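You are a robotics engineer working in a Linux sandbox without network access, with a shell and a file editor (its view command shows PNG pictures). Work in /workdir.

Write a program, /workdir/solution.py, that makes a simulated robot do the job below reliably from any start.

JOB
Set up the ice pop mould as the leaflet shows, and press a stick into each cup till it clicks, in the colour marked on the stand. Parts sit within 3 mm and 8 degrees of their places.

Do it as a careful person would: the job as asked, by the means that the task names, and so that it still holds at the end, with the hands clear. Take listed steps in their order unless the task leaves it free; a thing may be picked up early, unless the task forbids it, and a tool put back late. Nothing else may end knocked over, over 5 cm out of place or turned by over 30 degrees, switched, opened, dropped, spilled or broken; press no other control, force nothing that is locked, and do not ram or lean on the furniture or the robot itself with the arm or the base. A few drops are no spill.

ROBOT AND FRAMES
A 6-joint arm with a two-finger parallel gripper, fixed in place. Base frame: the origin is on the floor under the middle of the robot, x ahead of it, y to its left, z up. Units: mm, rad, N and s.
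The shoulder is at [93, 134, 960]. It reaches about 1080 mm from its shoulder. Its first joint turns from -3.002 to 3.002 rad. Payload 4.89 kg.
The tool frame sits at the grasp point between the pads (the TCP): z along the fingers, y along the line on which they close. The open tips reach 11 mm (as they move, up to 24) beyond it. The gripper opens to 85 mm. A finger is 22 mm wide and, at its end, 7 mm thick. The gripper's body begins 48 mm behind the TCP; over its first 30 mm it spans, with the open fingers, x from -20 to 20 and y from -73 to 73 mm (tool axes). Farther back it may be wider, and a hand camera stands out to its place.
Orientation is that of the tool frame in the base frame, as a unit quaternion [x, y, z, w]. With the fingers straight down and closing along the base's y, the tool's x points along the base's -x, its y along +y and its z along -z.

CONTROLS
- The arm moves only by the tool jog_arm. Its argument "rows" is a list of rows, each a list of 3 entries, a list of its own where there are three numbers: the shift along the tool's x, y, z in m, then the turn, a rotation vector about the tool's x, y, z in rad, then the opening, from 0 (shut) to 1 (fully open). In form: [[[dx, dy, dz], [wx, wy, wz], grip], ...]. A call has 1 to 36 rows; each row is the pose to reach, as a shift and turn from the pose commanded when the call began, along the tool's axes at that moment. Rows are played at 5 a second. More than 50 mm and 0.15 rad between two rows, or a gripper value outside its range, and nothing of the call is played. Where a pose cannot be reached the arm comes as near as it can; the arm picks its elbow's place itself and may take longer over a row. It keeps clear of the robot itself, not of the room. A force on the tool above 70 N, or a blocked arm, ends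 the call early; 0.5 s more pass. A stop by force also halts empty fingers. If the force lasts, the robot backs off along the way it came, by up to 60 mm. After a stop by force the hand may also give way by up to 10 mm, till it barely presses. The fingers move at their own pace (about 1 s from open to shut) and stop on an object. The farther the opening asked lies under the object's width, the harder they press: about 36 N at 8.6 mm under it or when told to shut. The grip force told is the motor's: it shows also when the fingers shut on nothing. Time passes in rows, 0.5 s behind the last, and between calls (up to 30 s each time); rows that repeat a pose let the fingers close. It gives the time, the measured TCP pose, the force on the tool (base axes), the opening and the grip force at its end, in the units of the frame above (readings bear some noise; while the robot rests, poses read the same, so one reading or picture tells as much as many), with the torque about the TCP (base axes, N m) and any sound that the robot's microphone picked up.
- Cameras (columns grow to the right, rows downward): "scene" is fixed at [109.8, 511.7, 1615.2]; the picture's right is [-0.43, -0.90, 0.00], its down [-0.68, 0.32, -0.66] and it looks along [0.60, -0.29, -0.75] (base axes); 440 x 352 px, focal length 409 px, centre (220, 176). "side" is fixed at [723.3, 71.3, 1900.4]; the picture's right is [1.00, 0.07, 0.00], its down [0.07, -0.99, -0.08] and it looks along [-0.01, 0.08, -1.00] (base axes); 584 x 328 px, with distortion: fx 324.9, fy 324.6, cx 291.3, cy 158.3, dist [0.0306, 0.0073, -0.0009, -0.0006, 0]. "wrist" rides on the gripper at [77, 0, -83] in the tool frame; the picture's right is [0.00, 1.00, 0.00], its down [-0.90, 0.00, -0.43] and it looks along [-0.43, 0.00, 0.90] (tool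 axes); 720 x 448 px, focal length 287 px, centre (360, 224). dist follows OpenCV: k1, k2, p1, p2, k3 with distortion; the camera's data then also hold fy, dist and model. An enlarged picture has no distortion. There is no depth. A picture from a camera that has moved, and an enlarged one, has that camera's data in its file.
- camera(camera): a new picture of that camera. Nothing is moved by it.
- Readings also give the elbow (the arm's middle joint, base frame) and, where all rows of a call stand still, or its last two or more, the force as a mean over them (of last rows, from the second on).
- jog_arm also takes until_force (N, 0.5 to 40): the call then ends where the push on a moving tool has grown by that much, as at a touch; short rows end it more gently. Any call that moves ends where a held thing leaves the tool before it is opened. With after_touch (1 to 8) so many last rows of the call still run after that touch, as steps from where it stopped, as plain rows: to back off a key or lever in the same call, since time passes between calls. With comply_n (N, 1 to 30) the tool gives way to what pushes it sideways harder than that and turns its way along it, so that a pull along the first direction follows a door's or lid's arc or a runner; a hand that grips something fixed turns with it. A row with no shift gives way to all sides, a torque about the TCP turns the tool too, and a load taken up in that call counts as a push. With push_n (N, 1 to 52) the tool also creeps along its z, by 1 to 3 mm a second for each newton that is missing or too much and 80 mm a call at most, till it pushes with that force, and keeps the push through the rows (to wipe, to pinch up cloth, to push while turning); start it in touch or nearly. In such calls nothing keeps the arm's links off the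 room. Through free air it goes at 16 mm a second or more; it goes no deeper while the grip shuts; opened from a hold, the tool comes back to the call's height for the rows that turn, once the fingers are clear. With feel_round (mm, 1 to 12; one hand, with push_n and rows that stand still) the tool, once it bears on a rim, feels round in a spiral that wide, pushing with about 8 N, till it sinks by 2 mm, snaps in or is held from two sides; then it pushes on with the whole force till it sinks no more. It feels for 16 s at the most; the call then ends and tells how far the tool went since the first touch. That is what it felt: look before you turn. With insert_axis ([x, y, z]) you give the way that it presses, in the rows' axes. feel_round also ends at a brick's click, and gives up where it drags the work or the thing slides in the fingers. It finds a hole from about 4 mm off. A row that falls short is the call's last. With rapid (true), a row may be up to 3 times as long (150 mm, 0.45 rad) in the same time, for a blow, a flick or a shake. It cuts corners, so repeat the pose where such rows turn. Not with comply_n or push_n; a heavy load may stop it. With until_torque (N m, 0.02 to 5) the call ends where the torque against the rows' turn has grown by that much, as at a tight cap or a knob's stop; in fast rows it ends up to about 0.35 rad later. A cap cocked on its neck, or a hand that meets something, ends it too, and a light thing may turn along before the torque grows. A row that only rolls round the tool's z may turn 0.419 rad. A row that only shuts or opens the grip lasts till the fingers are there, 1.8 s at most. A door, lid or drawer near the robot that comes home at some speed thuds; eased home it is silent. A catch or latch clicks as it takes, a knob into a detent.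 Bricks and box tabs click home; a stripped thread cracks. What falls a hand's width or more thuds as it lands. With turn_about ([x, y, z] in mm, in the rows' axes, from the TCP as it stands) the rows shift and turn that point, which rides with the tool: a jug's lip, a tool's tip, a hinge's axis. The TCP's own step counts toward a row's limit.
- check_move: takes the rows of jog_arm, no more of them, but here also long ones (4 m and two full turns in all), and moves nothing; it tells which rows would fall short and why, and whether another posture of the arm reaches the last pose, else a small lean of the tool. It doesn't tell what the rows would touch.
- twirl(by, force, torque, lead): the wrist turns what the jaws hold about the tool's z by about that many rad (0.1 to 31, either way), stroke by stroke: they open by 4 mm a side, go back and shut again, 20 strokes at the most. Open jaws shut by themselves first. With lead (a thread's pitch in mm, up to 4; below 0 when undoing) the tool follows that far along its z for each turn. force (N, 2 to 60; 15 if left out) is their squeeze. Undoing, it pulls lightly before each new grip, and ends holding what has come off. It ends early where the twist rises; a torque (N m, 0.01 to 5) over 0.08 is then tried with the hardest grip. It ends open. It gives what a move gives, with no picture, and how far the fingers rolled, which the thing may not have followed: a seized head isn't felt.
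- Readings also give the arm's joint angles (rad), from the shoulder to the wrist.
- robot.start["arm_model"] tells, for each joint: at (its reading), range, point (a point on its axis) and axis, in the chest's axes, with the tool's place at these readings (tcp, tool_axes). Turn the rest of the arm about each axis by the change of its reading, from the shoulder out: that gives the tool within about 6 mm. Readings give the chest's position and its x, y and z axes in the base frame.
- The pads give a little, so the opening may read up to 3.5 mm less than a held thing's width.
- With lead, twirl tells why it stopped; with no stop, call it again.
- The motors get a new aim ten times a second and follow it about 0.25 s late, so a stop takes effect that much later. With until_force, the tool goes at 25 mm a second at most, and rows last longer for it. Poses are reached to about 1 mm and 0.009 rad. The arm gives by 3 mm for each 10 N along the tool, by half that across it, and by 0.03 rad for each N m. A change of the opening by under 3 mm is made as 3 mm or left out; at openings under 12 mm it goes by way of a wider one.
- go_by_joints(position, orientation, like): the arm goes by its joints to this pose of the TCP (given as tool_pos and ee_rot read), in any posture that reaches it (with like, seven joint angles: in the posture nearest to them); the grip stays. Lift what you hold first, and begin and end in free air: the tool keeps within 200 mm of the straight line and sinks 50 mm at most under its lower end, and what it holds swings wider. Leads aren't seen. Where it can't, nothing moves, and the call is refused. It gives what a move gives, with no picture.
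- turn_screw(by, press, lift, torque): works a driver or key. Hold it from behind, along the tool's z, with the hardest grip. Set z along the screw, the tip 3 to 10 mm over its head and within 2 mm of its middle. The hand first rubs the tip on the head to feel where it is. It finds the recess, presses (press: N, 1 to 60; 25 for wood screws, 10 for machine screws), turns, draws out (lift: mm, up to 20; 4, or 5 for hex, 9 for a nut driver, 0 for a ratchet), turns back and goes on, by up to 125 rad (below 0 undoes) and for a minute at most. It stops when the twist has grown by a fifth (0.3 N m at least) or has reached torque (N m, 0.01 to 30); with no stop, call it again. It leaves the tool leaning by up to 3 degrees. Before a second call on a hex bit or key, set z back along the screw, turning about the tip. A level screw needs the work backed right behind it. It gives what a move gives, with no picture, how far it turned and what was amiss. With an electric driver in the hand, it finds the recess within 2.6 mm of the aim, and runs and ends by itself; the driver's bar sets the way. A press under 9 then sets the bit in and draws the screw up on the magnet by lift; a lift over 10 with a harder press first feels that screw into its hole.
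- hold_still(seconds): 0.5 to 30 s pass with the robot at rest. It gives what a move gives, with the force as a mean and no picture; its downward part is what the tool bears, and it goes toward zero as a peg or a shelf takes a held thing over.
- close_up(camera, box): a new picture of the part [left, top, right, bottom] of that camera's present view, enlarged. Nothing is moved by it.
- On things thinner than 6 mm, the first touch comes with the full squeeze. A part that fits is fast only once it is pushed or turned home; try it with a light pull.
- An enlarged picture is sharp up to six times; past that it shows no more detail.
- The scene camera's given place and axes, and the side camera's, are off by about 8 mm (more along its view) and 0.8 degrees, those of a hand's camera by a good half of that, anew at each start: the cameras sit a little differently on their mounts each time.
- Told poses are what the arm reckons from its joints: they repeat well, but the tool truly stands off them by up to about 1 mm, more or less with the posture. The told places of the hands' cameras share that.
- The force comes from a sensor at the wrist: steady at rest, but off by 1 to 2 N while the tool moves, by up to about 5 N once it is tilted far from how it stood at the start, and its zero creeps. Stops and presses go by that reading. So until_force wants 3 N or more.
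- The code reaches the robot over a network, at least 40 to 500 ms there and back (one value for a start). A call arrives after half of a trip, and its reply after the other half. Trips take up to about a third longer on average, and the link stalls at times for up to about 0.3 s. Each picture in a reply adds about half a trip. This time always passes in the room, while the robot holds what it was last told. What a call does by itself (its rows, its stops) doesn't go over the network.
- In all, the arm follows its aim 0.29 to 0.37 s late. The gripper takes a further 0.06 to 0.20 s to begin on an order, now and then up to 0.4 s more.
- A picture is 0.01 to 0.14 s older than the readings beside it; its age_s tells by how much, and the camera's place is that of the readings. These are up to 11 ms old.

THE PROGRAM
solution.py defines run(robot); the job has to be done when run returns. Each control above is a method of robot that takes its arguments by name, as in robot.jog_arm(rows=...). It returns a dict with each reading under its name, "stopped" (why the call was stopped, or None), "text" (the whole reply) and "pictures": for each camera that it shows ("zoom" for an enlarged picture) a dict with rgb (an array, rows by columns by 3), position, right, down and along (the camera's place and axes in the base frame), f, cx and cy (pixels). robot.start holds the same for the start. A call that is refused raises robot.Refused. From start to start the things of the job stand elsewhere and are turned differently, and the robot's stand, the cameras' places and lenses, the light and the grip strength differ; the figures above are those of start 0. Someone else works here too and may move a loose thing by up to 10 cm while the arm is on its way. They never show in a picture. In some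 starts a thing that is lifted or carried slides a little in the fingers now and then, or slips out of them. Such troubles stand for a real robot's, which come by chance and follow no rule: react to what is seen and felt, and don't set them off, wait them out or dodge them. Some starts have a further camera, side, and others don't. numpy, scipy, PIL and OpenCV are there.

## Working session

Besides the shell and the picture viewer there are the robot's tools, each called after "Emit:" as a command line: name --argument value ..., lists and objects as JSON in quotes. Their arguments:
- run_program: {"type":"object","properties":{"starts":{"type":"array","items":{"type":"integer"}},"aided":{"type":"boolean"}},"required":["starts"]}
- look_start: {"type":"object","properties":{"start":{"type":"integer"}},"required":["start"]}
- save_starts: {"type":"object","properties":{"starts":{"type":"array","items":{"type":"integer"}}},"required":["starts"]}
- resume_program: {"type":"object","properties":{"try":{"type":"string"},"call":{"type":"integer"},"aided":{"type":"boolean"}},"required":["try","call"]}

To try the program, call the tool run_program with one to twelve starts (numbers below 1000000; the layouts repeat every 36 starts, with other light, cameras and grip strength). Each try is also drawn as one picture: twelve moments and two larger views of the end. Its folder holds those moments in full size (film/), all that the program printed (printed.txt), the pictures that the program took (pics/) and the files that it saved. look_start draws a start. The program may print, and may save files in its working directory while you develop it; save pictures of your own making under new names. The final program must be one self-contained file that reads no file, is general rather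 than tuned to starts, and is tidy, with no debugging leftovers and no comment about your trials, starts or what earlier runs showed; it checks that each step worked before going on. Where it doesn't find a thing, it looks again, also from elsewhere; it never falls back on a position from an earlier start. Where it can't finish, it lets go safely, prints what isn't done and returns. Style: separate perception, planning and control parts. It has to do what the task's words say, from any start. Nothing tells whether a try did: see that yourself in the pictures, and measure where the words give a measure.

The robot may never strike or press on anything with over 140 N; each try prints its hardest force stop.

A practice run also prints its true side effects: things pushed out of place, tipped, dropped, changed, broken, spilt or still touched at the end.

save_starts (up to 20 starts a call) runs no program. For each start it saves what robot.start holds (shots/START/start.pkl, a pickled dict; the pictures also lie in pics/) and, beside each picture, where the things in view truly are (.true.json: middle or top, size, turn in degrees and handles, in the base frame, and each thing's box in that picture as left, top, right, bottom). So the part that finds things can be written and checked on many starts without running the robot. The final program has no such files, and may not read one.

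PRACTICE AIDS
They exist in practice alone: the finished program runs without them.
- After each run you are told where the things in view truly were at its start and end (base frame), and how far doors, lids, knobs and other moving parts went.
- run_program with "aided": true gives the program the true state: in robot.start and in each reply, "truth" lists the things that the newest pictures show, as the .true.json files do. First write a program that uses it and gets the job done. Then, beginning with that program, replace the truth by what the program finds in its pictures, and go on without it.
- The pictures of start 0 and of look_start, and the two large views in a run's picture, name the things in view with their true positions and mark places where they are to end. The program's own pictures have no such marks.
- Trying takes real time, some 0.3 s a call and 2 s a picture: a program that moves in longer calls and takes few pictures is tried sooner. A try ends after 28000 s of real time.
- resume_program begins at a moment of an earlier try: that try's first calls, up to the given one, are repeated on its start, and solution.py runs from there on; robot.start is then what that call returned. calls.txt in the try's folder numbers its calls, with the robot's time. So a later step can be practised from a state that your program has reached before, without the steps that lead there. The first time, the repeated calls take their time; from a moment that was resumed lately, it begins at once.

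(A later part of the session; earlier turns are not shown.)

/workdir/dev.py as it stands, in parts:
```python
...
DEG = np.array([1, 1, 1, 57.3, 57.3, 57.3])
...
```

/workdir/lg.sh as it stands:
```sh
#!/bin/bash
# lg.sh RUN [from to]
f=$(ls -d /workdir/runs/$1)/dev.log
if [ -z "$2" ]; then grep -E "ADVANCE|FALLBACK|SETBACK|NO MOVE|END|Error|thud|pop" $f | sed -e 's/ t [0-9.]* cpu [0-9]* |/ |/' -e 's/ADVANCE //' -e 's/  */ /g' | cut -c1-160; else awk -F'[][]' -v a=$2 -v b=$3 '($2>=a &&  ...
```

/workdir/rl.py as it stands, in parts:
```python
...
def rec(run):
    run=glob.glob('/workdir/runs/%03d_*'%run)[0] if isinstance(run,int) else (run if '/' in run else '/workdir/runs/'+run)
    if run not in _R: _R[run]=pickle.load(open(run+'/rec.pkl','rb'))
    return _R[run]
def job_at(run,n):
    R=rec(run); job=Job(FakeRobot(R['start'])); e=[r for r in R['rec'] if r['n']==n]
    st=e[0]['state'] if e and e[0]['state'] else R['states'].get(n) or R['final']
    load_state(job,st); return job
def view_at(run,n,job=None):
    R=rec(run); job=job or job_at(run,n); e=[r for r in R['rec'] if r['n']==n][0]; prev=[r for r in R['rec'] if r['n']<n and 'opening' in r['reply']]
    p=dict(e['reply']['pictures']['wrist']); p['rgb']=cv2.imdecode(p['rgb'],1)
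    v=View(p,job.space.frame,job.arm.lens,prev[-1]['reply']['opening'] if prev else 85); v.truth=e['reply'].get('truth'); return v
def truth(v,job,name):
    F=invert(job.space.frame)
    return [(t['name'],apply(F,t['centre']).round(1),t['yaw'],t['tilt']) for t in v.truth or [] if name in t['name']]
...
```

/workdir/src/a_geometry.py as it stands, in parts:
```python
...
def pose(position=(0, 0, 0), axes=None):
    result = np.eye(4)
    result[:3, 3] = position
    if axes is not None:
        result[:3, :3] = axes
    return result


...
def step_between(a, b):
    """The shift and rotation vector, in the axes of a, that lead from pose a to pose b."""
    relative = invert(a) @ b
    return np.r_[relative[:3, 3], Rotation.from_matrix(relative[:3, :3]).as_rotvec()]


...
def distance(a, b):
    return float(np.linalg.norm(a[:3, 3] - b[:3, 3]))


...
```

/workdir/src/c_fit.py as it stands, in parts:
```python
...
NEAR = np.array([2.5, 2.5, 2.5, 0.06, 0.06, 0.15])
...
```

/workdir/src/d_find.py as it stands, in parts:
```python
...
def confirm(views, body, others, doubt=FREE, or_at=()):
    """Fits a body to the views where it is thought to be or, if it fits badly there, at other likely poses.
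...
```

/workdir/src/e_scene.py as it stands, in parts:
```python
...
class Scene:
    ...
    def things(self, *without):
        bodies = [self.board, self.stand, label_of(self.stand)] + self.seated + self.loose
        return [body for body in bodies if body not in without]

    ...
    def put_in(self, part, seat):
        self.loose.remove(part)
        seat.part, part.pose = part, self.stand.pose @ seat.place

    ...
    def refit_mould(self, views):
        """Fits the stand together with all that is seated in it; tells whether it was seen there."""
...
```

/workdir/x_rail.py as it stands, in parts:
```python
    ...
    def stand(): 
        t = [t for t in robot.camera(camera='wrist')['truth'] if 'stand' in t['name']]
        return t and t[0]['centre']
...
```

```bash
cd /workdir && cat src/c_fit.py
```

```text
# ======================================================================================
# Perception: pictures, and the fitting of shapes to them
# ======================================================================================

TABLE_COLOUR = np.array([125.0, 112.0, 88.0])   # colours are scaled so that the table reads this
STICK_TINTS = ("red", "yellow", "green")
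CELL = 3                                        # pixels to one cell of a depth picture
PALM_SLOPE = 0.69                               # the hand camera's rays below this meet the palm


def ramp(value, low, high):
    return np.clip((value - low) / (high - low), 0, 1)


def tint_maps(rgb):
    """For each colour of the job, how well each pixel agrees with it, from 0 to 1."""
    r, g, b = np.moveaxis(cv2.GaussianBlur(rgb, (0, 0), 0.6), -1, 0)
    total = r + g + b + 1
    u, v = (r - g) / total, (b - (r + g) / 2) / total
    lit = ramp(total, 35, 60)
    red = ramp(u + 1.1 * v, -0.02, 0.04) * ramp(u, 0.08, 0.13) * ramp(-v - 0.3 * u, 0, 0.03)
    brown = ramp(-v - 0.9 * u, -0.02, 0.01) * ramp(-v - 1.8 * u, 0.09, 0.06)
    maps = dict(
        red=red,
        yellow=ramp(-v - 1.8 * u, 0.055, 0.11) * ramp(u, 0, 0.04),
        green=ramp(-u, 0.02, 0.07) * ramp(-v, 0.02, 0.05),
        blue=ramp(v, 0.03, 0.1) * ramp(-u, 0.015, 0.05),
        white=ramp(v, -0.078, -0.058) * ramp(v, 0.07, 0.04) * ramp(abs(u), 0.05, 0.035) * ramp(total, 110, 170),
        wood=brown * ramp(u, 0.08, 0.11),
        table=brown * ramp(u, 0.12, 0.1) * ramp(u, 0.005, 0.02) * ramp(-v, 0.055, 0.07))
    return {name: (lit * value).astype(np.float32) for name, value in maps.items()}


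def sample(image, pixels):
    """Bilinear look-up of an array of pixel positions."""
    flat = np.reshape(pixels, (-1, 2)).astype(np.float32) - 0.5
    padded = np.resize(flat, (len(flat) // 1024 + 1, 1024, 2))
    values = cv2.remap(image, padded, None, cv2.INTER_LINEAR, borderMode=cv2.BORDER_REPLICATE)
    return values.reshape((-1,) + image.shape[2:])[:len(flat)].reshape(pixels.shape[:-1] + image.shape[2:])


def told_camera(picture):
    axes = np.column_stack([picture["right"], picture["down"], picture["along"]])
    return pose(picture["position"], Rotation.from_matrix(axes).as_matrix())


class Lens:
    """What the pictures of one camera share: how it sits off its told place, and its colour cast."""

    def __init__(self):
        self.mount = np.eye(4)
        self.gain = np.ones(3)


class View:
    """One picture. The gripper's opening is given for pictures that show the hand."""

    def __init__(self, picture, frame, lens, opening=None):
        self.rgb, self.lens, self.opening = picture["rgb"], lens, opening
        self.focal, self.centre = picture["f"], np.array([picture["cx"], picture["cy"]], float)
        self.size = np.array(self.rgb.shape[1::-1])
        self.told = invert(frame) @ told_camera(picture)
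        self.slack = np.eye(4)
        self._tints = (None, None)

    @property
    def camera(self):
        return self.told @ self.lens.mount @ self.slack

    @property
    def tool(self):
        return self.told @ invert(CAMERA_IN_TOOL)

    def soft(self):
        return cv2.GaussianBlur(np.sqrt(self.rgb.astype(np.float32) + 8), (0, 0), 0.8)

    @property
    def tints(self):
        if self._tints[0] is not self.lens.gain:
            self._tints = self.lens.gain, tint_maps((self.rgb * self.lens.gain).astype(np.float32))
        return self._tints[1]

    def project(self, points):
        local = apply(invert(self.camera), points)
        depth = local[..., 2]
        return local[..., :2] * (self.focal / np.maximum(depth, 1))[..., None] + self.centre, depth

    def rays(self, pixels):
        """Directions in the camera's axes, scaled to a depth of one."""
        return np.concatenate([(pixels - self.centre) / self.focal, np.ones(pixels.shape[:-1] + (1,))], -1)

    def depths(self, bodies, blank=()):
        """A coarse depth picture of the hand and the bodies. Blank bodies hide all on their rays."""
        columns, rows = self.size // CELL + 1
        result = np.full((rows, columns), 1e4, np.float32)
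        rays = self.rays((np.moveaxis(np.mgrid[:rows, :columns][::-1], 0, -1) + 0.5) * CELL)
        for body in list(bodies) + list(blank):
            camera = invert(body.pose) @ self.camera
            for solid in body.shape.solids:
                cells = self.project(apply(body.pose, solid.points))[0] / CELL
                left, top = np.clip(cells.min(0), 0, (columns, rows)).astype(int)
                right, bottom = np.clip(cells.max(0) + 1, 0, (columns, rows)).astype(int)
                part = result[top:bottom, left:right]
                if part.size:
                    points = apply(camera, rays[top:bottom, left:right].reshape(-1, 3))
                    depth = solid.entry(camera[:3, 3], points).reshape(part.shape)
                    np.minimum(part, np.where(np.isfinite(depth) & (body in blank), 0, depth), out=part)
        if self.opening is not None:
            hand = np.full_like(result, 1e4)
            balls = np.vstack(hand_balls(float(round(self.opening))))
            pixels, depth = self.project(apply(self.tool, balls[:, :3]))
            hand[rays[..., 1] > PALM_SLOPE] = 0
            for i in np.argsort(-depth):
                if depth[i] > 2 * balls[i, 3]:
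                    size = 1.15 * balls[i, 3] * self.focal / depth[i] / CELL + 0.5
                    cv2.circle(hand, (pixels[i] / CELL).astype(int), int(size), float(depth[i] - balls[i, 3]), -1)
            result = np.minimum(result, hand)
        return cv2.erode(result, np.ones((3, 3), np.uint8))

    def sight(self, points, depths, border=0):
        """The pixels of points, and whether each is in plain view."""
        pixels, depth = self.project(points)
        inside = np.clip(pixels, border, self.size - 1 - border)
        cells = (inside / CELL).astype(int)
        seen = (inside == pixels).all(-1) & (depth > 20) & (depth < depths[cells[..., 1], cells[..., 0]] + 4)
        return inside, seen


class Evidence:
    """What several views say about where a colour is. Bodies hide what lies behind them; blank
    ones, which account for the colour where they are seen, also what lies before them."""

    def __init__(self, views, tint, bodies=(), blank=()):
        others = [body for body in bodies if body not in blank]
        self.tint = tint
        self.views = [(view, view.depths(others, blank)) for view in views]

    def at(self, points):
        """For each point, the sum of the agreement and the number of views that see it."""
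        agreement, count = np.zeros((2,) + points.shape[:-1], np.float32)
        for view, depths in self.views:
            pixels, seen = view.sight(points, depths)
            pixels = pixels.astype(int)
            agreement += seen * view.tints[self.tint][pixels[..., 1], pixels[..., 0]]
            count += seen
        return agreement, count

    def score(self, poses, probes):
        agreement, count = self.at(apply(poses, probes))
        return (agreement - 0.55 * count).mean(1)


def scatter(poses, spread, random):
    """The poses, each shifted and turned at random in its own axes."""
    steps = random.normal(size=(len(poses), 6)) * spread
    moves = np.tile(np.eye(4), (len(poses), 1, 1))
    moves[:, :3, :3], moves[:, :3, 3] = Rotation.from_rotvec(steps[:, 3:]).as_matrix(), steps[:, :3]
    return poses @ moves


def search(score, poses, spread, rounds=12, kept=24, tried=400):
    """The best-scoring pose, found by breeding from the best of the given ones."""
    random = np.random.default_rng(0)
    for scale in np.geomspace(1, 0.1, rounds):
        best = poses[np.argsort(-score(poses))[:kept]]
        poses = np.concatenate([best, scatter(best[np.arange(tried) % len(best)], scale * np.array(spread), random)])
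    return poses[np.argmax(score(poses))]


@dataclasses.dataclass
class EdgeMatch:
    """Edge points of a body (in its frame and in the camera's) and the picture's edges beside them."""
    points: np.ndarray
    in_camera: np.ndarray
    slopes: np.ndarray      # how the offset in pixels changes as the point moves, in the camera's axes
    offsets: np.ndarray     # pixels from the point to the picture's edge
    weights: np.ndarray
    found: np.ndarray       # whether a fitting edge lies right at the point


def match_edges(view, body, depths, reach):
    """Looks across each visible edge of the body, as far as reach, for an edge in the picture."""
    to_camera = invert(view.camera) @ body.pose
    eye, edges = invert(to_camera)[:3, 3], body.shape.edges
    facing = np.einsum("ij,ikj->ik", eye - edges[:, 0], edges[:, 2:]) > 0
    outline = facing[:, 0] != facing[:, 1]
    crease = facing.all(1) & (np.sum(edges[:, 2] * edges[:, 3], 1) < 0.5)
    keep = np.flatnonzero(np.where(body.shape.is_mouth, facing[:, 0], outline | crease))
    keep = keep[view.sight(apply(body.pose, edges[keep, 0]), depths, border=6)[1]]
    keep = keep[body.at(np.eye(4)).entry(eye, edges[keep, 0], grow=-0.3) > 0.995]
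    if not len(keep):
        return None
    edges, outline = edges[keep], outline[keep]
    points = apply(to_camera, edges[:, 0])
    pixels, scale = view.project(apply(body.pose, edges[:, 0]))[0], view.focal / points[:, 2]
    outward = np.cross(edges[:, 1], edges[:, 0] - eye)
    outward *= np.sign(np.sum(outward * (edges[:, 2] + edges[:, 3]), 1))[:, None]
    normals = unit((outward @ to_camera[:3, :3].T)[:, :2])

    span = int(max(2, reach * np.median(scale)))
    steps = np.arange(-span - 3, span + 4.0)
    across = pixels[:, None] + steps[:, None] * normals[:, None]
    tangents = (normals[:, ::-1] * (1, -1))[:, None]
    profile = sum(sample(view.soft, across + along * tangents) for along in (-1.5, 0, 1.5)) / 3
    strength = np.linalg.norm(profile[:, 2:] - profile[:, :-2], axis=2)
    before, middle, after = strength[:, 1:-3], strength[:, 2:-2], strength[:, 3:-1]
    tint = sample(view.tints[body.tint], across)
    inner = np.maximum(tint[:, :-6], tint[:, 1:-5])
    outer = np.minimum(tint[:, 5:-1], tint[:, 6:])
    fitting = np.where(outline[:, None], 0.2 + 0.4 * inner + 0.6 * np.maximum(inner - outer, 0),
                       0.3 + 0.5 * np.maximum(inner, outer))
    steps = steps[3:-3]
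    merit = ((middle >= before) & (middle >= after) & (middle > 0.3)) * np.sqrt(middle) * fitting
    best = np.arange(len(keep)), np.argmax(merit * np.exp(-0.5 * (steps / (0.8 * span)) ** 2), 1)
    bend = np.minimum(before[best] - 2 * middle[best] + after[best], -1e-6)
    offsets = steps[best[1]] + np.clip(0.5 * (before[best] - after[best]) / bend, -0.5, 0.5)
    weights = np.minimum(merit[best], 1) / (1 + (offsets / (0.3 * span)) ** 2) / (1 + (0.15 * scale) ** 2)
    slopes = np.column_stack([normals, -np.sum(normals * points[:, :2], 1) / points[:, 2]]) * scale[:, None]
    found = (merit[best] > 0.35) * np.exp(-0.5 * (offsets / (0.7 + 0.4 * scale)) ** 2)
    return EdgeMatch(edges[:, 0], points, slopes, offsets, weights, found)


MOUNT_DOUBT = np.array([5, 5, 6, 0.008, 0.008, 0.008])
VIEW_DOUBT = np.array([1, 1, 1, 0.003, 0.003, 0.003])
FREE = np.array([8, 8, 8, 0.3, 0.3, 0.3])
NEAR = np.array([2.5, 2.5, 2.5, 0.06, 0.06, 0.15])
FLAT = np.array([8, 8, 0.1, 0.0005, 0.0005, 0.1])
EDGE_NOISE = 1.5


def fit(views, doubts, others=(), reaches=(4, 3, 2, 1.5, 1, 1), slack=0, riders=()):
    """Moves bodies till their edges lie on those in the views.

    doubts maps each body to how far it may be off its present pose (shift and turn, own axes).
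    Riders move as one with the first of these bodies. With slack, the camera's mount is found
    as well, and each view may be off by about that much.
    Returns, for each body, the share of its visible edge points that lie on an edge, and their number.
    """
    leaders = list(doubts)
    members = {body: (index, np.eye(4)) for index, body in enumerate(leaders)}
    members.update({rider: (0, invert(leaders[0].pose) @ rider.pose) for rider in riders})
    unknowns = [(body, "pose", body.pose.copy(), doubts[body]) for body in leaders]
    if slack:
        unknowns += [(views[0].lens, "mount", np.eye(4), MOUNT_DOUBT)]
        unknowns += [(view, "slack", np.eye(4), slack * VIEW_DOUBT) for view in views]
    slots = np.arange(6 * len(unknowns)).reshape(-1, 6)
    depths = {}
    for view in views:
        layers = {None: view.depths(others), **{body: view.depths([body]) for body in members if len(members) > 1}}
        for body in members:
            depths[view, body] = np.min([layer for other, layer in layers.items() if other is not body], axis=0)
    for reach in reaches:
        stiffness = np.concatenate([np.asarray(doubt, float) ** -2 for *_, doubt in unknowns])
        normal = np.diag(stiffness)
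        pull = -stiffness * np.concatenate([step_between(prior, getattr(owner, name))
                                            for owner, name, prior, _ in unknowns])
        found = {body: [] for body in members}
        for (v, view), (body, (index, offset)) in itertools.product(enumerate(views), members.items()):
            match = match_edges(view, body, depths[view, body], reach)
            if match is None:
                continue
            slopes = match.slopes @ view.camera[:3, :3].T @ leaders[index].pose[:3, :3]
            jacobian, used = np.hstack([slopes, np.cross(apply(offset, match.points), slopes)]), slots[index]
            if slack:
                of_camera = -np.hstack([match.slopes, np.cross(match.in_camera, match.slopes)])
                jacobian = np.hstack([jacobian, of_camera, of_camera])
                used = slots[[index, len(leaders), len(leaders) + 1 + v]].ravel()
            weighted = jacobian.T * match.weights / EDGE_NOISE ** 2
            normal[np.ix_(used, used)] += weighted @ jacobian
            pull[used] += weighted @ match.offsets
            found[body].extend(match.found)
        for (owner, name, *_), step in zip(unknowns, np.linalg.solve(normal, pull).reshape(-1, 6)):
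            setattr(owner, name, getattr(owner, name) @ nudge(step))
        for rider in riders:
            rider.pose = leaders[0].pose @ members[rider][1]
    return {body: (float(np.mean(values)) if values else 0.0, len(values)) for body, values in found.items()}
```

```bash
cd /workdir && cat src/b_shapes.py | sed -n 95,215p; ls runs | tr '\n' ' '
```

```text
RACK = [box(RACK_X, (y - RACK_HALF_WIDTH, y + RACK_HALF_WIDTH), (BOARD_TOP, RACK_TOP)) for y in RACK_ROWS]
RESTS = [box((x + dx - 6, x + dx + 6), (y - 26, y + 26), (BOARD_TOP, REST_TOP)) for x, y in RAIL_RESTS for dx in (-55, 55)]
FIXTURES = Shape(plain=RACK + RESTS)
BOARD = Shape(
    RACK, [mouth(7.2, RACK_TOP, hole) for hole in RACK_HOLES], [box(BOARD_X, BOARD_Y, (0, BOARD_TOP))] + RESTS,
    [line((155, y + dy, RACK_TOP), (325, y + dy, RACK_TOP), 5) for y in RACK_ROWS for dy in (-15, 15)])

WALL_TOP, PEG_TOP = 74.0, 91.0
PEG_X, ROW_Y = 100.0, 32.0
CUP_XS = (-56.0, 0.0, 56.0)
STAND = Shape(
    [box((s * 92, s * 108), (-64, 64), (0, WALL_TOP)) for s in (-1, 1)]
    + [box((-92, 92), (-64, 64), (0, 6)), box((-92, 92), (-64, -61), (6, 38))]
    + [lathe([(3.0, WALL_TOP), (3.0, PEG_TOP - 1.5), (1.5, PEG_TOP)], (sx * PEG_X, sy * ROW_Y), 12)
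       for sx in (-1, 1) for sy in (-1, 1)],
    probes=[line((x, -60, z), (x, 60, z), 6) for x, z in ((-104, WALL_TOP), (-50, 6), (50, 6), (104, WALL_TOP))])
LABEL = Shape(plain=[box((-86, 86), (-66, -62), (19, 39))])
LABEL_HEIGHT = 29.0

RAIL_HALF = np.array([110.0, 22.0, 5.0])
RAIL = Shape(
    [box(*np.outer(RAIL_HALF, (-1, 1)))],
    [mouth(radius, up * RAIL_HALF[2], (x, 0), up) for up in (1, -1)
     for radius, xs in ((16.0, CUP_XS), (3.4, (-PEG_X, PEG_X))) for x in xs],
    probes=[line((-107, y, 3), (107, y, 3), 9) for y in (-19, 19)] + [line((-84, 0, 3), (84, 0, 3), 4)])

CUP_HEIGHT, COLLAR_FOOT, COLLAR_RADIUS, CUP_BORE = 82.0, 70.0, 19.7, 13.45
CUP = Shape(
    [lathe([(12.0, 0), (13.2, 1.5), (15.5, COLLAR_FOOT)]),
     lathe([(COLLAR_RADIUS, COLLAR_FOOT), (COLLAR_RADIUS, CUP_HEIGHT)])],
    [mouth(CUP_BORE, CUP_HEIGHT)],
    probes=[circle(r, z, count=n) for r, z, n in ((11, 3, 6), (12, 25, 5), (13, 50, 5), (18, 72, 8), (18, 80, 8))])

# A stick's origin lies in the middle of its disc's underside; z points to the handle's end.
STICK_TIP, PLUG_FOOT, DISC_TOP, HANDLE_TOP, DISC_RADIUS = -61.2, -5.2, 4.1, 38.0, 19.5
HANDLE_HALF, STEM_HALF = np.array([11.0, 6.0]), np.array([4.9, 1.5])
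STICK = Shape(
    [lathe([(DISC_RADIUS - 0.7, 0), (DISC_RADIUS, 0.7), (DISC_RADIUS, DISC_TOP - 1), (DISC_RADIUS - 1, DISC_TOP)]),
     lathe([(10.6, PLUG_FOOT), (13.0, PLUG_FOOT + 2), (13.0, 0)]),
     loft([(2.1, STEM_HALF[1], STICK_TIP), (*STEM_HALF, STICK_TIP + 5.4), (*STEM_HALF, PLUG_FOOT)]),
     Solid([(sx * (x - cut_x), sy * (HANDLE_HALF[1] - cut_y), z)
            for x, z in ((9.2, DISC_TOP), (11.1, 31), (9.3, 35.4), (5.5, HANDLE_TOP))
            for cut_x, cut_y in ((0, 1), (1, 0)) for sx in (-1, 1) for sy in (-1, 1)])],
    probes=[line((0, 0, -57), (0, 0, -10), 10), circle(17.5, 2, count=12), circle(9, -3, count=4)]
    + [line((x, y, 10), (x, y, 33), 4) for x in (-8.5, 8.5) for y in (-4, 4)])


@dataclasses.dataclass(eq=False)
class Body:
    """A thing on the table."""
    kind: str
    shape: Shape
    pose: np.ndarray
    tint: str = None
    parkings: int = 0       # how often it was moved only to be taken again

    def at(self, new_pose):
        return Body(self.kind, self.shape, new_pose, self.tint)

    @property
    def middle(self):
        return apply(self.pose, (self.shape.corners.min(0) + self.shape.corners.max(0)) / 2)

    def entry(self, eye, points, grow=0.0):
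        inverse = invert(self.pose)
        eye, points = apply(inverse, eye), apply(inverse, points)
        return np.min([solid.entry(eye, points, grow) for solid in self.shape.solids], axis=0)

    def gap(self, points):
        local = apply(invert(self.pose), points)
        return np.min([solid.gap(local) for solid in self.shape.solids], axis=0)


def is_lying(body):
    return tilt_of(body.pose) > rad(45)


def beads(a, b, radius):
    """Balls (rows of x, y, z and radius) that fill a rod."""
    count = int(np.linalg.norm(np.subtract(b, a)) / (0.9 * radius)) + 2
    return np.column_stack([line(a, b, count), np.full(count, radius)])


LOAD_BALLS = dict(
    rail=np.vstack([beads((-104, y, 0), (104, y, 0), 8.0)[::2] for y in (-16, 0, 16)]),
    cup=np.vstack([beads((0, 0, 13), (0, 0, 45), 16.0), beads((0, 0, 60), (0, 0, 70), 21.0)]),
    stick=np.vstack([beads((0, 0, -57), (0, 0, -6), 5.0), beads((0, 0, 4), (0, 0, 28), 12.0),
                     np.column_stack([circle(15.5, 2, count=14), np.full(14, 5.0)])]))

FULL_OPENING = 85.0
CAMERA_IN_TOOL = pose((77.0, 0.0, -82.2), axes_from((-0.4302, 0, 0.9027), Y))


def finger_tip(opening):
    """How far the tips reach beyond the TCP at an opening; the linkage swings them forward."""
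    return np.sqrt(57.5 ** 2 - (opening / 2 - 5.6) ** 2) - 33.0


@functools.lru_cache(maxsize=None)
def hand_balls(opening):
    """The gripper and its camera as balls in the tool frame: the finger pads, and all the rest."""
    face, tip = opening / 2, finger_tip(opening)
    inner = np.array([face + 7.6, tip - 44.0])
    outer = inner + (18.0, -6.5)
    swing = 0.8 * (1 - opening / FULL_OPENING) - 0.117
    crank = np.array([30.6 + 31.7 * np.cos(swing), -83.5 + 31.7 * np.sin(swing)])
    pads = [beads((x, face + 3.7, tip - 3.7), (x, face + 3.7, tip - 35), 3.7)[::2] for x in (-7.3, 0, 7.3)]
    pads += [beads((-9.5, face + y, tip - 1.5), (9.5, face + y, tip - 1.5), 1.5)[::5] for y in (1.5, 5.5)]
    links = [((face + 8, tip - 11), (face + 9.5, tip - 33), 5.0, (-3, 3)),
             (inner + (4, 6), outer, 6.0, (-8, 0, 8)),
             (inner, (13.2, -77.5), 7.5, (-13, 0, 13)),
             (outer, crank, 6.0, (-8, 0, 8)),
             (crank, (30.6, -83.5), 9.0, (-4, 4))]
    rest = [beads((x, *a), (x, *b), radius) for a, b, radius, xs in links for x in xs]
    pads, rest = (np.vstack([np.vstack(group) * (1, side, 1, 1) for side in (1, -1)]) for group in (pads, rest))
    body = [beads((0, 0, -100), (0, 0, -150), 42.0), beads((0, -18, -88), (0, 18, -88), 29.0),
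            beads((84, -5, -96), (84, 5, -96), 21.0), beads((40, 0, -122), (80, 0, -105), 12.0)]
    body += [beads((-42, y, -108), (-42, y, -82), 17.0) for y in (-8, 8)]
    return pads, np.vstack([rest] + body)


003_start0 004_start2 005_start2 006_start2 007_start0 008_start0 008_start1 008_start2 008_start3 008_start4 008_start5 009_start12 009_start14 009_start19 009_start24 009_start27 009_start30 010_start0 011_start0 012_start0 013_start0 014_start0 015_start0 016_start0 017_start0 018_start1 018_start2 018_start3 019_start12 019_start14 019_start19 019_start2 019_start7 019_start9 020_start2 021_start7 022_start10 022_start11 022_start12 022_start13 022_start14 022_start15 022_start19 022_start4 022_start5 022_start6 022_start7 022_start8 023_start4 023_start5 
```

```bash
cd /workdir && cat > t10.py <<'E'
exec(open('/workdir/rl.py').read())
R=rec('023_start5')
for r in R['rec']:
    if r['n'] in (25,27,28,31,42,45): 
        print(r['n'], r['name'], [ (t['name'],t['centre'],t['yaw'],t['tilt']) for t in r['reply'].get('truth',[]) if 'rail' in t['name'] or 'stand' in t['name']]); 
        if r['n'] in (27,28,45): print('\n'.join(l for l in r['reply']['text'].split('\n') if not l.startswith('truth'))[:1500])
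E
python3 t10.py
```

```text
25 camera [('blue rail', [694.0, 184.0, 853.0], -45.0, 0), ('blue rail', [902.0, 75.0, 766.0], -45.0, 0), ('mould stand', [672.0, 163.0, 794.0], -45.0, 0)]
27 jog_arm [('blue rail', [695.0, 185.0, 843.0], -45.0, 0), ('blue rail', [902.0, 75.0, 766.0], -45.0, 0), ('mould stand', [672.0, 163.0, 794.0], -45.0, 0)]
time: 85.8
tool_pos: [694.9, 184.4, 856.7]
ee_rot: [0.383, 0.924, 0.001, -0.003]
ft_force: [0.2, 0.3, -1.2]
torque: [-0.01, -0.03, -0.06]
opening: 44.1
finger_force: 43.6
joint angles: [0.077, 0.559, 0.0, 1.613, 2.164, 1.566, 0.862]
elbow: [284.0, 24.0, 1320.8]
joints allow a turn about the tool's z of: [2.094, -3.84]
chest position: [-0.0, -0.0, 960.0]
chest axes: [[1.0, 0.0, 0.0], [0.0, 1.0, 0.0], [0.0, 0.0, 1.0]]
stopped in row 5: the force on the tool changed by as much as was asked; the commanded pose now lies on the row's line, as far along as the tool got
28 jog_arm [('blue rail', [691.0, 185.0, 828.0], -44.0, 0), ('blue rail', [902.0, 75.0, 766.0], -45.0, 0), ('mould stand', [669.0, 162.0, 794.0], -43.0, 0)]
time: 94.2
tool_pos: [691.1, 184.3, 841.4]
ee_rot: [0.364, 0.931, 0.005, 0.0]
ft_force: [-0.2, 0.1, 1.4]
mean force: [-0.12, 1.39, 5.85]
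torque: [0.15, 0.27, 0.15]
opening: 44.1
finger_force: 44.2
joint angles: [0.075, 0.567, 0.0, 1.648, 2.22, 1.562, 0.822]
elbow: [287.1, 24.3, 1318.1]
joints allow a turn about the tool's z of: [2.094, -3.84]
the tool went since the first touch: [-3.8, -0.2, 0.0]
chest position: [-0.0, -0.0, 960.0]
chest axes: [[1.0, -0.0001, 0.0], [0.0001, 1.0, 0.0], [0.0, 0.0, 1.0]]
stopped in row 5: it sank and bears again, or is held from two sides; the commanded pose is now the measured one
31 camera [('blue rail', [691.0, 185.0, 828.0], -44.0, 0), ('blue rail', [902.0, 75.0, 766.0], -45.0, 0), ('mould stand', [669.0, 162.0, 794.0], -43.0, 0)]
42 camera [('blue rail', [691.0, 185.0, 828.0], -44.0, 0), ('blue rail', [650.0, 139.0, 854.0], -45.0, 3), ('mould stand', [669.0, 162.0, 794.0], -43.0, 0)]
45 jog_arm [('blue rail', [691.0, 185.0, 828.0], -44.0, 0), ('blue rail', [649.0, 140.0, 837.0], -45.0, 5), ('mould stand', [669.0, 162.0, 794.0], -43.0, 0)]
time: 130.4
tool_pos: [650.3, 139.8, 854.5]
ee_rot: [0.381, 0.924, -0.013, -0.036]
ft_force: [0.1, -0.5, -0.2]
mean force: [-1.03, 0.44, 5.55]
torque: [-0.05, -0.11, 0.01]
opening: 44.4
finger_force: 43.3
joint angles: [0.009, 0.478, 0.0, 1.731, 2.133, 1.567, 0.791]
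elbow: [256.0, 9.1, 1336.8]
joints allow a turn about the tool's z of: [2.269, -3.84]
the tool went since the first touch: [0.1, 0.9, -7.8]
chest position: [-0.0, -0.0, 960.0]
chest axes: [[1.0, 0.0, 0.0], [0.0, 1.0, 0.0], [0.0, 0.0, 1.0]]
stopped in row 5: it sank and bears again, or is held from two sides; the commanded pose is now the measured one
```

```bash
cd /workdir && for r in 018_start1 018_start2 018_start3 019_start12 019_start14 019_start19 019_start2 019_start7 019_start9 023_start4; do echo == $r; awk '/ADVANCE/{p=($0 ~ /rail/)} p' runs/$r/dev.log | grep -E "mould|hover|stopped|feel|SEATED|ADVANCE" | sed -e 's/ t [0-9.]* / /' -e 's/  */ /g' | awk '/mould/{printf "%s | ", $0; next} /hover/{next} /ADVANCE/{next} {print substr($0,1,90)}' | cut -c1-200 | head -12; done
```

```text
== 018_start1
[29] mould True [-0.1 -0.4 9.7] yaw -0.02 | [34] SEATED back rail
[45] mould True [-0.7 0.4 8.8] yaw -0.02 | [47] jog 8 {'until_force': 5.0} [ 28.9 -33.6 106.4] F [-0.4 0.1 0.9] op 44.8 ff 35.0 stopp
[50] SEATED front rail
== 018_start2
[63] mould True [ 1.5 -1.2 9.2] yaw 0.01 | [65] jog 8 {'until_force': 5.0} [ 24.8 31.4 119.1] F [-0.2 -0.4 -0.8] op 43.9 ff 29.9 stop
[68] mould True [ 1.7 -0.9 9.5] yaw -0.04 | [70] jog 8 {'until_force': 5.0} [ 25.8 31.2 119.8] F [ 0.2 -0.4 -0.4] op 43.9 ff 30.4 stop
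[73] mould True [ 1.4 -1.1 9.3] yaw -0.03 | [75] jog 8 {'until_force': 5.0} [ 26.7 31.2 119.7] F [ 0.1 -0.2 0.8] op 43.9 ff 30.6 stopp
[78] mould True [ 1.7 -1.3 9.2] yaw -0.05 | [80] jog 8 {'until_force': 5.0} [ 23.8 31.6 118.7] F [ 0.1 0.6 -0.5] op 43.9 ff 29.9 stopp
[83] mould True [ 1.6 -1.2 9.4] yaw -0.06 | [85] jog 8 {'until_force': 5.0} [ 26. 33. 119.8] F [-0.1 0.3 -0.3] op 43.9 ff 29.9 stopped
[88] mould True [ 1.6 -1.3 9.3] yaw -0.07 | [90] jog 8 {'until_force': 5.0} [ 25.6 29.9 119.7] F [ 0.2 -0.4 -0.8] op 43.9 ff 29.9 stop
== 018_start3
[29] mould True [-1. -0.4 9.4] yaw -0.10 | [34] SEATED back rail
[45] mould True [-0.1 0. 8.9] yaw 0.02 | [50] SEATED front rail
== 019_start12
[50] mould True [0.2 0.3 9.3] yaw 0.04 | [60] mould True [-0.5 -0.9 9.5] yaw -0.02 | [62] jog 8 {'until_force': 5.0} [ 0.5 32.1 103.6] F [-0.6 0.6 0.3] op 43.9 ff 36.5 stopped
[65] SEATED back rail
[76] mould True [0.4 0.1 9.5] yaw 0.01 | [78] jog 8 {'until_force': 5.0} [ 31.8 -34. 120.6] F [-0.3 0.1 0. ] op 45.2 ff 36.0 stoppe
[81] mould True [ 0.6 -0.1 9.7] yaw 0.04 | [83] jog 8 {'until_force': 5.0} [ 33. -33.7 121.3] F [-1.2 0.6 0. ] op 45.2 ff 35.4 stoppe
[86] mould True [ 0.6 -0.1 9.9] yaw 0.06 | [88] jog 8 {'until_force': 5.0} [ 31.1 -34.8 105.5] F [-0.7 0.8 0.6] op 45.2 ff 35.6 stopp
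[91] SEATED front rail
== 019_start14
[45] mould True [-1.1 -1.1 9.1] yaw 0.01 | [50] SEATED back rail
[80] mould True [0.3 0.1 9.4] yaw -0.02 | [90] mould True [0.4 0.4 9. ] yaw -0.07 | [92] jog 8 {'until_force': 5.0} [ 33.7 -33.4 105.2] F [-0.8 1. -0.9] op 44.4 ff 24.2 stopp
[95] SEATED front rail
== 019_start19
[29] mould True [-1.3 -1. 9.4] yaw -0.06 | [31] jog 8 {'until_force': 5.0} [ 0.7 32.2 102.6] F [-0.2 0.2 -0.2] op 43.9 ff 36.5 stoppe
[34] SEATED back rail
[64] mould True [-0.2 0.2 9.3] yaw -0.01 | [93] mould True [-0.1 0.2 9.3] yaw 0.01 | [122] mould True [-0.1 0.2 9.5] yaw -0.01 | [132] mould True [0.1 0.7 9.6] yaw -0.08 | [134] mould True [1. 0.9 9. 
== 019_start2
[52] jog 11 {'until_force': 5.0} [-332.9 245.9 48.4] F [-0.1 0.1 0.5] op 2.9 ff 26.4 stopp
[63] jog 7 {'until_force': 10.0} [-201.4 101.6 73.5] F [ 0.1 0.4 -1.2] op 37.2 ff 0.1 stop
[79] mould True [-0.2 0.1 9.4] yaw 0.04 | [89] mould True [ 1.3 -1.5 9.3] yaw -0.02 | [91] jog 8 {'until_force': 5.0} [ 24.6 32.8 118.8] F [-1.1 -0.4 -1.1] op 43.9 ff 30.1 stop
[94] mould True [ 1.3 -1.6 9.1] yaw -0.04 | [96] jog 8 {'until_force': 5.0} [ 26.8 33.1 119.8] F [ 0.1 0.7 -0.5] op 43.9 ff 30.3 stopp
[99] mould True [ 0.8 -1.2 9.1] yaw -0.06 | [101] jog 8 {'until_force': 5.0} [ 22.9 32.4 118.6] F [ 1.2 0.1 -1.4] op 43.9 ff 29.8 stop
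[104] mould True [ 0.7 -1. 9.7] yaw -0.05 | [106] jog 8 {'until_force': 5.0} [ 26. 35.2 119.9] F [ 0.6 0.4 -1.5] op 43.9 ff 30.2 stopp
[109] mould True [ 1.7 -1.1 9.2] yaw -0.03 | [111] jog 8 {'until_force': 5.0} [ 23.4 31.4 118.5] F [ 0.1 0.8 -1.1] op 43.9 ff 30.0 stop
[114] mould True [ 0.5 -1.2 9.4] yaw -0.06 | [116] jog 8 {'until_force': 5.0} [ 23.6 33.7 119.1] F [ 0.4 0. -1.7] op 43.9 ff 30.3 stopp
[119] mould True [ 0.3 -1.3 9.4] yaw -0.05 | [121] jog 8 {'until_force': 5.0} [ 25. 31.4 119.1] F [-0.6 0.1 -1.5] op 43.9 ff 29.8 stopp
[124] mould True [ 1.4 -1.3 9.2] yaw -0.04 | [126] jog 8 {'until_force': 5.0} [ 27. 33.4 119.9] F [-0.9 0.1 -0.7] op 43.9 ff 30.1 stopp
[129] mould True [ 1.4 -1.2 9.5] yaw -0.03 | [131] jog 8 {'until_force': 5.0} [ 25.3 34.5 119.6] F [0.1 0.1 0. ] op 43.9 ff 29.8 stoppe
[134] mould True [ 1.5 -1.1 9.1] yaw -0.05 | [136] jog 8 {'until_force': 5.0} [ 23.9 35.3 119.7] F [-0.1 0.1 -0.6] op 43.9 ff 29.3 stop
== 019_start7
[50] mould True [0. 0.5 9.2] yaw 0.04 | [60] mould True [-1. -1. 9.8] yaw -0.06 | [62] jog 8 {'until_force': 5.0} [ 0.3 31. 117.7] F [-1.5 0.2 -1.1] op 44.0 ff 25.7 stopped
[65] mould True [-1.1 -0.9 9.6] yaw -0.08 | [67] jog 8 {'until_force': 5.0} [ 1.2 31.5 118.6] F [-1.3 -0.3 -0.1] op 44.0 ff 25.5 stopp
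[70] mould True [-1. -0.8 9.5] yaw -0.09 | [75] SEATED back rail
[86] mould True [-1.1 -0.2 9.2] yaw -0.11 | [88] jog 8 {'until_force': 5.0} [ 6.5 -35.2 105.9] F [-0.9 -0.2 -0.3] op 45.3 ff 32.6 stop
[91] SEATED front rail
== 019_start9
[29] mould True [-1.2 -1.2 9.1] yaw -0.02 | [31] jog 8 {'until_force': 5.0} [ -0.1 31.8 102. ] F [-0.5 -0.1 0.6] op 43.9 ff 25.8 stopp
[34] SEATED back rail
[45] mould True [0.6 0.3 9.4] yaw 0.02 | [47] jog 8 {'until_force': 5.0} [ 34.3 -34.6 104.8] F [-0.6 1. -0.6] op 45.1 ff 31.9 stopp
[50] SEATED front rail
== 023_start4
[25] mould True [-0.7 -0.5 9.8] yaw 0.02 | [27] jog 8 {'until_force': 5.0} [ 26.5 33.6 118.4] F [-0.1 -0.2 -0.5] op 44.0 ff 30.0 stop
[28] jog 5 {'push_n': 8, 'feel_round': 5, 'insert_axis': [-0.00114088112889826, -0.0010285
[31] SEATED back rail
[42] mould True [0.5 0.5 9.2] yaw -0.29 | [44] jog 8 {'until_force': 5.0} [ 25.3 -32.7 108. ] F [-0.2 0.6 0.5] op 44.4 ff 30.2 stopp
[47] SEATED front rail
```

```bash
cd /workdir && cat > t10.py <<'E'
exec(open('/workdir/rl.py').read())
import re
for run in '018_start1 018_start3 019_start12 019_start14 019_start19 019_start7 019_start9 020_start2 023_start4 023_start5'.split():
    L=open('runs/%s/dev.log'%run).read().split('\n')
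    for i,l in enumerate(L):
        if 'SEATED' in l and ('rail' in l or 'back left cup' in l or 'front right cup' in l):
            n=int(re.match(r'\[(\d+)\]',l).group(1))
            try: job=job_at(run,n)
            except Exception as e: print(run,n,'ERR',e); continue
            v=view_at(run,n,job); sc=job.scene
            seat=[s for s in sc.seats if s.name in l][0]
            part=min([p for p in sc.loose if p.kind==seat.kind],key=lambda p: distance(p.pose,sc.stand.pose@seat.place))
            b=sc.stand.pose.copy()
            kin=part.pose[:3,3]-(b@seat.place)[:3,3]
            confirm([v],part,sc.things(part),NEAR); off=part.pose[:3,3]-(b@seat.place)[:3,3]
            sc.put_in(part,seat); ok=sc.refit_mould([v])
            print(run,n,seat.name,'belief',b[:3,3].round(1),'kin',kin.round(1),'part-seen',off.round(1),'mould step',(step_between(b,sc.stand.pose)*DEG)[[0,1,2,5]].round(1),ok,[t[1][:2] for t in truth(v,job,'stand')])
E
OMP_NUM_THREADS=1 python3 t10.py
```

```text
018_start1 34 back rail belief [-0.1 -0.4  9.7] kin [ 0.  -0.  -1.5] part-seen [-0.7  0.6 -0.6] mould step [-0.6  0.3 -0.2  0.1] True [array([0.3, 1.3])]
018_start1 50 front rail belief [-0.7  0.4  8.8] kin [-0.  -0.   0.7] part-seen [ 0.7 -0.8  1.4] mould step [ 0.6 -0.7  1.2  0.1] True [array([0.3, 1.3])]
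018_start1 66 back left cup belief [0.3 0.5 9.7] kin [-0.   0.   1.5] part-seen [0.4 0.1 1.2] mould step [ 0.1  0.  -0.   0. ] True [array([0.3, 1.3])]
018_start1 147 front right cup belief [-0.   0.1  9.2] kin [ 0.  -0.   1.5] part-seen [-0.  -0.3  1.7] mould step [-0.2 -0.2  0.5  0.2] True [array([0.3, 1.3])]
018_start3 34 back rail belief [-1.  -0.4  9.4] kin [ 0.   0.  -1.5] part-seen [0.5 0.1 0.1] mould step [ 0.3  0.   0.5 -0.1] True [array([-0.2, -0.1])]
018_start3 50 front rail belief [-0.1  0.   8.9] kin [ 0.  -0.  -1.5] part-seen [ 0.1 -0.1  0.4] mould step [ 0.2 -0.2  0.3  0.1] True [array([-0.2, -0.1])]
018_start3 66 back left cup belief [ 0.1 -0.2  8.8] kin [-0.  -0.   1.5] part-seen [0.2 0.3 1.2] mould step [-0.2  0.4  0.6 -0.2] True [array([-0.2, -0.1])]
018_start3 146 front right cup belief [ 0.9 -0.1  9.8] kin [-0.   0.   1.5] part-seen [ 0.3 -0.1  0.7] mould step [-0.2  0.1 -0.4  0.1] True [array([-0.2, -0.1])]
019_start12 65 back rail belief [0.2 0.3 9.3] kin [-0.   0.   0.6] part-seen [-0.   0.   0.3] mould step [-0.7 -0.4  1.5 -0. ] True [array([ 0.8, -0.1])]
019_start12 91 front rail belief [0.2 0.3 9.3] kin [-1.7  0.   1.6] part-seen [-1.  -0.5  0.9] mould step [-0.3 -0.5  0.7 -0.2] True [array([ 0.8, -0.1])]
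019_start12 107 back left cup belief [0.2 0.3 9.3] kin [ 0.  -0.   1.5] part-seen [-0.2  0.2  1.6] mould step [-0.  -0.7  1.1 -0.2] True [array([ 0.8, -0.1])]
019_start12 187 front right cup belief [-0.4 -0.  10.2] kin [ 0.  -0.   4.5] part-seen [-0.9 -0.6  1. ] mould step [-0.3 -0.3 -0.   0. ] True [array([ 0.8, -0.1])]
019_start14 50 back rail belief [0.2 0.1 9.1] kin [-0.   0.  -1.5] part-seen [ 0.6  0.2 -0.2] mould step [-0.4 -0.1  1.6 -0.1] True [array([ 0.1, -0.2])]
019_start14 95 front rail belief [0.3 0.1 9.4] kin [-0.   0.   1.4] part-seen [-0.2 -0.   0.5] mould step [ 0.1 -0.2  0.1 -0.1] True [array([ 0.1, -0.2])]
019_start14 111 back left cup belief [0.3 0.1 9.4] kin [ 0.  -0.   1.5] part-seen [ 0.8 -0.9  1.4] mould step [ 0.6 -0.3  0.1  0.1] True [array([ 0.1, -0.2])]
019_start19 34 back rail belief [-0.1  0.1  9.2] kin [-0.   0.   0.1] part-seen [-0.2  0.2  0.1] mould step [-0.9 -0.2  1.4  0. ] True [array([0.6, 0.5])]
019_start19 143 front rail belief [-0.1  0.2  9.5] kin [-0.   0.  -1.5] part-seen [-0.5 -0.3  0.1] mould step [-0.  -0.2  0.8 -0. ] True [array([0.6, 0.5])]
019_start19 159 back left cup belief [-0.1  0.2  9.5] kin [0.  0.  1.5] part-seen [-0.2  0.2  0.2] mould step [-0.5  0.2 -0.1 -0.1] True [array([0.6, 0.5])]
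019_start7 75 back rail belief [0.  0.5 9.2] kin [-1.7 -0.  -1.5] part-seen [-1.4 -0.7  0.2] mould step [-1.1 -1.1  0.6 -0. ] True [array([-1.2, -1.1])]
019_start7 91 front rail belief [0.  0.5 9.2] kin [-0.  -0.   1.5] part-seen [-0.  -0.4  0.6] mould step [-0.  -0.9  0.4 -0. ] True [array([-1.2, -1.1])]
019_start7 107 back left cup belief [0.  0.5 9.2] kin [ 0.  -0.   1.5] part-seen [0.4 0.4 1.1] mould step [ 0.1  0.2  0.7 -0.3] True [array([-1.2, -1.1])]
019_start7 187 front right cup belief [ 0.2 -0.  10. ] kin [ 0.  -0.   4.5] part-seen [-0.5 -0.   0.8] mould step [ 0.2 -0.3 -0.2  0.1] True [array([-1.2, -1.1])]
019_start9 34 back rail belief [-0.2  0.2  8.9] kin [0.  0.  0.1] part-seen [ 0.2  0.  -0.1] mould step [-0.6 -0.3  1.2 -0.1] True [array([-0.9, -0.1])]
019_start9 50 front rail belief [-0.2  0.2  8.9] kin [-0.   0.   1.6] part-seen [ 0.7 -0.2  0.5] mould step [ 0.9 -0.3  0.6 -0.1] True [array([-0.9, -0.1])]
019_start9 66 back left cup belief [-0.2  0.2  8.9] kin [0.  0.  1.5] part-seen [ 0.8 -0.   0.3] mould step [ 0.4  0.2  0.1 -0.2] True [array([-0.9, -0.1])]
019_start9 186 front right cup belief [-0.2  0.6  9.3] kin [ 0.  -0.   4.5] part-seen [ 0.  -0.   4.5] mould step [-0.  -0.3 -0.1  0. ] True [array([-0.9, -0.1])]
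023_start4 31 back rail belief [0.1 0.2 8.9] kin [ 0.  -0.   0.8] part-seen [ 0.3 -0.2 -1. ] mould step [-0.4 -0.8  1.  -0.3] True [array([1.4, 0.2])]
023_start4 47 front rail belief [0.1 0.2 8.9] kin [ 0.  -0.   0.6] part-seen [-0.  -0.2  0.4] mould step [ 0.3 -0.4  0.4 -0.2] True [array([1.4, 0.2])]
023_start4 63 back left cup belief [0.1 0.2 8.9] kin [ 0.  -0.   1.5] part-seen [0.4 0.1 0.6] mould step [ 0.3 -0.1 -0.1 -0.3] True [array([1.4, 0.2])]
023_start4 143 front right cup belief [ 0.3 -0.2 10.1] kin [-0.   0.   1.5] part-seen [ 0.4 -0.   0.1] mould step [ 0.4  0.2 -0.3  0.2] True [array([1.4, 0.2])]
023_start5 31 back rail belief [-0.   0.2  8.8] kin [-2.7 -2.1  0.2] part-seen [-2.8 -2.   0.6] mould step [-2.3 -2.4  1.5  1.3] True [array([-2., -2.])]
023_start5 68 front rail belief [-0.   0.2  8.8] kin [-1.4 -1.2  0.4] part-seen [-1.7 -1.2  0.6] mould step [-1.7 -1.5  0.1  1.5] True [array([-1.3, -1.3])]
023_start5 137 back left cup belief [-1.  -1.5  9.5] kin [-0.   0.   1.5] part-seen [ 0.  -0.4  0.6] mould step [-0.2  0.6  0.3  0.2] True [array([-1.3, -1.3])]
```

```bash
cd /workdir && cat runs/020_start2/dev.log | cut -c1-250 | head -30; ./lg.sh 019_start2 63 96
```

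```text
[80]     jog 3 {} t 219.4 [-17.5  -7.6 323.6] F [ 0.5 -0.8 -1.6] op 58.4 ff 0.0 
[82]    confirm True rail blue [-224.7   99.9   26.8] yaw -0.9 tilt 0.1 head -163 moved [ 0.1 -0.3  0.4  0.2  0.   0. ] edges 0.93/211 share 0.98/0.91
[84]     jog 6 {'until_force': 5.0} t 226.6 [-200.7  100.    40.3] F [ 0.1  0.  -0.9] op 58.4 ff 0.1 
[85]     jog 3 {} t 229.1 [-200.7  100.    40.5] F [-0.2  0.2 -0.9] op 43.9 ff 24.1 
[86]     jog 7 {'until_force': 10.0} t 231.9 [-201.2   99.7   79.9] F [-0.8  0.3 -1.8] op 43.9 ff 24.5 
[87]    confirm True rail blue [-224.9   99.6   66.6] yaw -0.9 tilt 0.2 head 101 moved [ 0.2 -0.2  0.2 -0.2 -0.1  0.1] edges 0.94/176 share 0.98/0.77
[89]    confirm True rail blue [  0.2  31.  114.2] yaw -0.3 tilt 0.5 head 62 moved [-0.  -0.1  0.1 -0.3  0.  -0. ] edges 0.93/178 share 0.98/0.77
[89]    mould True [ 1.5 -1.1  9.8] yaw -0.04
[89]    follow [-0.2  0.1  9.4]
[89]    hover: tool [ 24.6  32.3 101.9] part [-0.2 32.1 88.4] lean 0 grip [24.8 -0.3 13.4] slant 0.3 off [ 0.4  1.1 -0.3 -0.4 -0.2 -0.4]
[91]     jog 6 {'until_force': 5.0} t 239.4 [ 21.6  30.6 119.1] F [ 0.6  0.4 -0.2] op 43.9 ff 24.4 stopped in row 5: force
[94]     jog 6 {'until_force': 5.0} t 243.4 [ 22.7  31.8 118.2] F [0.9 0.9 0.2] op 43.9 ff 24.5 stopped in row 5: force
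[97]     jog 6 {'until_force': 5.0} t 247.4 [ 22.9  31.4 117.7] F [ 1.1  2.5 -0.7] op 43.9 ff 24.5 stopped in row 6: force
[100]     jog 6 {'until_force': 5.0} t 251.7 [ 23.9  31.6 111.7] F [0.1 4.7 0.1] op 43.9 ff 24.6 
[103]     jog 6 {'until_force': 5.0} t 255.6 [ 24.3  31.3 118.4] F [-0.6  0.7 -0.1] op 43.9 ff 24.5 stopped in row 5: force
[106]     jog 6 {'until_force': 5.0} t 259.6 [ 24.6  30.9 118.9] F [-0.2  1.6 -1.2] op 43.9 ff 23.9 stopped in row 5: force
[107] MAP 5.0 -- (-3.2,-1.4) -- (-2.8,-1.4) -- (-1.1,-1.1) IN (-0.9,-1.1) -- (-0.4,-1.8) -- (0.5,-1.5)
[109]     jog 6 {'until_force': 5.0} t 263.6 [ 21.8  31.3 119. ] F [ 1.3  0.5 -0.3] op 43.9 ff 24.5 stopped in row 5: force
[112]     jog 6 {'until_force': 5.0} t 267.5 [ 22.8  31.6 117.8] F [ 0.6  0.2 -2.5] op 43.9 ff 23.7 stopped in row 5: force
[115]     jog 6 {'until_force': 5.0} t 271.6 [ 22.8  31.6 117.3] F [ 0.4  0.6 -1.6] op 43.9 ff 24.5 stopped in row 5: force
[118]     jog 6 {'until_force': 5.0} t 275.8 [ 23.4  32.  112.1] F [ 0.7  4.1 -0.4] op 43.9 ff 24.2 
[121]     jog 6 {'until_force': 5.0} t 279.8 [ 24.   31.8 117.6] F [-0.4  1.2 -0.7] op 43.9 ff 24.1 stopped in row 5: force
[124]     jog 6 {'until_force': 5.0} t 283.7 [ 25.   30.8 119.2] F [ 0.1 -0.2 -0.9] op 43.9 ff 23.8 stopped in row 5: force
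[125] MAP 5.0 -- (-3.2,-0.7) -- (-2.3,-1.2) -- (-2.1,-1.1) IN (-0.8,-1.0) -- (-0.3,-0.9) -- (0.3,-1.2)
[127]     jog 6 {'until_force': 5.0} t 287.7 [ 21.7  31.8 119.1] F [ 1.1  0.6 -0.8] op 43.9 ff 24.2 stopped in row 5: force
[130]     jog 6 {'until_force': 5.0} t 291.6 [ 22.6  31.6 118.1] F [ 2.8  0.2 -2.2] op 43.9 ff 24.1 stopped in row 5: force
[133]     jog 6 {'until_force': 5.0} t 295.8 [ 22.8  32.  111.3] F [ 0.1  0.4 -1.1] op 43.9 ff 24.0 
[136]     jog 6 {'until_force': 5.0} t 300.1 [ 23.5  32.  111.5] F [ 0.2  0.9 -1.8] op 43.9 ff 23.9 
[139]     jog 6 {'until_force': 5.0} t 304.3 [ 24.1  31.7 112.6] F [-2.1  1.1  0.1] op 43.9 ff 23.7 
[142]     jog 6 {'until_force': 5.0} t 308.3 [ 24.2  31.6 118. ] F [-0.6  0.6 -0.4] op 43.9 ff 24.4 stopped in row 5: force
[63] jog 7 { 10.0} [-201.4 101.6 73.5] F [ 0.1 0.4 -1.2] op 37.2 ff 0.1 stopped in row 4: the held thing left the tool
[63] SETBACK a rail did not come up
[79] mould True [-0.2 0.1 9.4] yaw 0.04
[79] SURVEY 7 views; marks ['red', 'yellow', 'green'] seated 0 loose 14 board [-0.2 -0.1] yaw 0.0
[79] ADVANCE back rail cpu 62 | rail blue [-224.9 100.2 26.4] yaw -0.9 tilt 0.2 head 130 -> ToSeat cost 0.8+0.5 w 44 slant 0 lean 0/0
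[80] jog 3 {} [-17.8 -7.7 323.5] F [ 0.6 -0.8 -1.5] op 58.4 ff 0.1 
[82] confirm True rail blue [-224.8 100. 26.8] yaw -0.9 tilt 0.1 head -56 moved [ 0.1 -0.2 0.4 0.2 0.2 -0. ] edges 0.92/211 share 0.98/0.91
[84] jog 6 { 5.0} [-200.7 99.5 40.7] F [-0.1 0.6 -0.9] op 58.4 ff 0.0 
[85] jog 3 {} [-200.7 99.5 41. ] F [-0.5 0.4 -0.8] op 43.9 ff 30.6 
[86] jog 7 { 10.0} [-200.4 99.4 80.5] F [-1. -0.3 -1.5] op 43.9 ff 29.9 
[87] confirm True rail blue [-224.7 99.3 66.6] yaw -1.1 tilt 0.4 head 90 moved [-0.1 -0.1 -0.2 -0.3 -0.1 -0.3] edges 0.95/178 share 0.98/0.77
[89] confirm True rail blue [ -0.3 30.9 114.2] yaw 0.0 tilt 0.5 head 70 moved [-0.1 -0. 0. -0.1 -0. -0. ] edges 0.92/178 share 0.98/0.77
[89] mould True [ 1.3 -1.5 9.3] yaw -0.02
[89] follow [-0.2 0.1 9.4]
[89] hover: tool [ 25. 32.3 102.3] part [-0.2 32.1 88.4] lean 0 grip [25.1 -0.1 13.9] slant 0.2 off [-0.1 1. -0.3 -0.5 -0.1 -0. ]
[91] jog 8 { 5.0} [ 24.6 32.8 118.8] F [-1.1 -0.4 -1.1] op 43.9 ff 30.1 stopped in row 5: force
[94] confirm True rail blue [ -0.3 31.3 114.3] yaw 0.0 tilt 0.5 head 73 moved [ 0. -0. -0. -0. 0. 0.] edges 0.92/178 share 0.98/0.77
[94] mould True [ 1.3 -1.6 9.1] yaw -0.04
[94] follow [-0.2 0.1 9.4]
[94] hover: tool [ 24.9 32.3 102.3] part [-0.2 32.1 88.4] lean 0 grip [25.1 -0.1 13.9] slant 0.2 off [-0.1 0.7 -0.2 -0.5 -0.1 -0. ]
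[96] jog 8 { 5.0} [ 26.8 33.1 119.8] F [ 0.1 0.7 -0.5] op 43.9 ff 30.3 stopped in row 6: force
```

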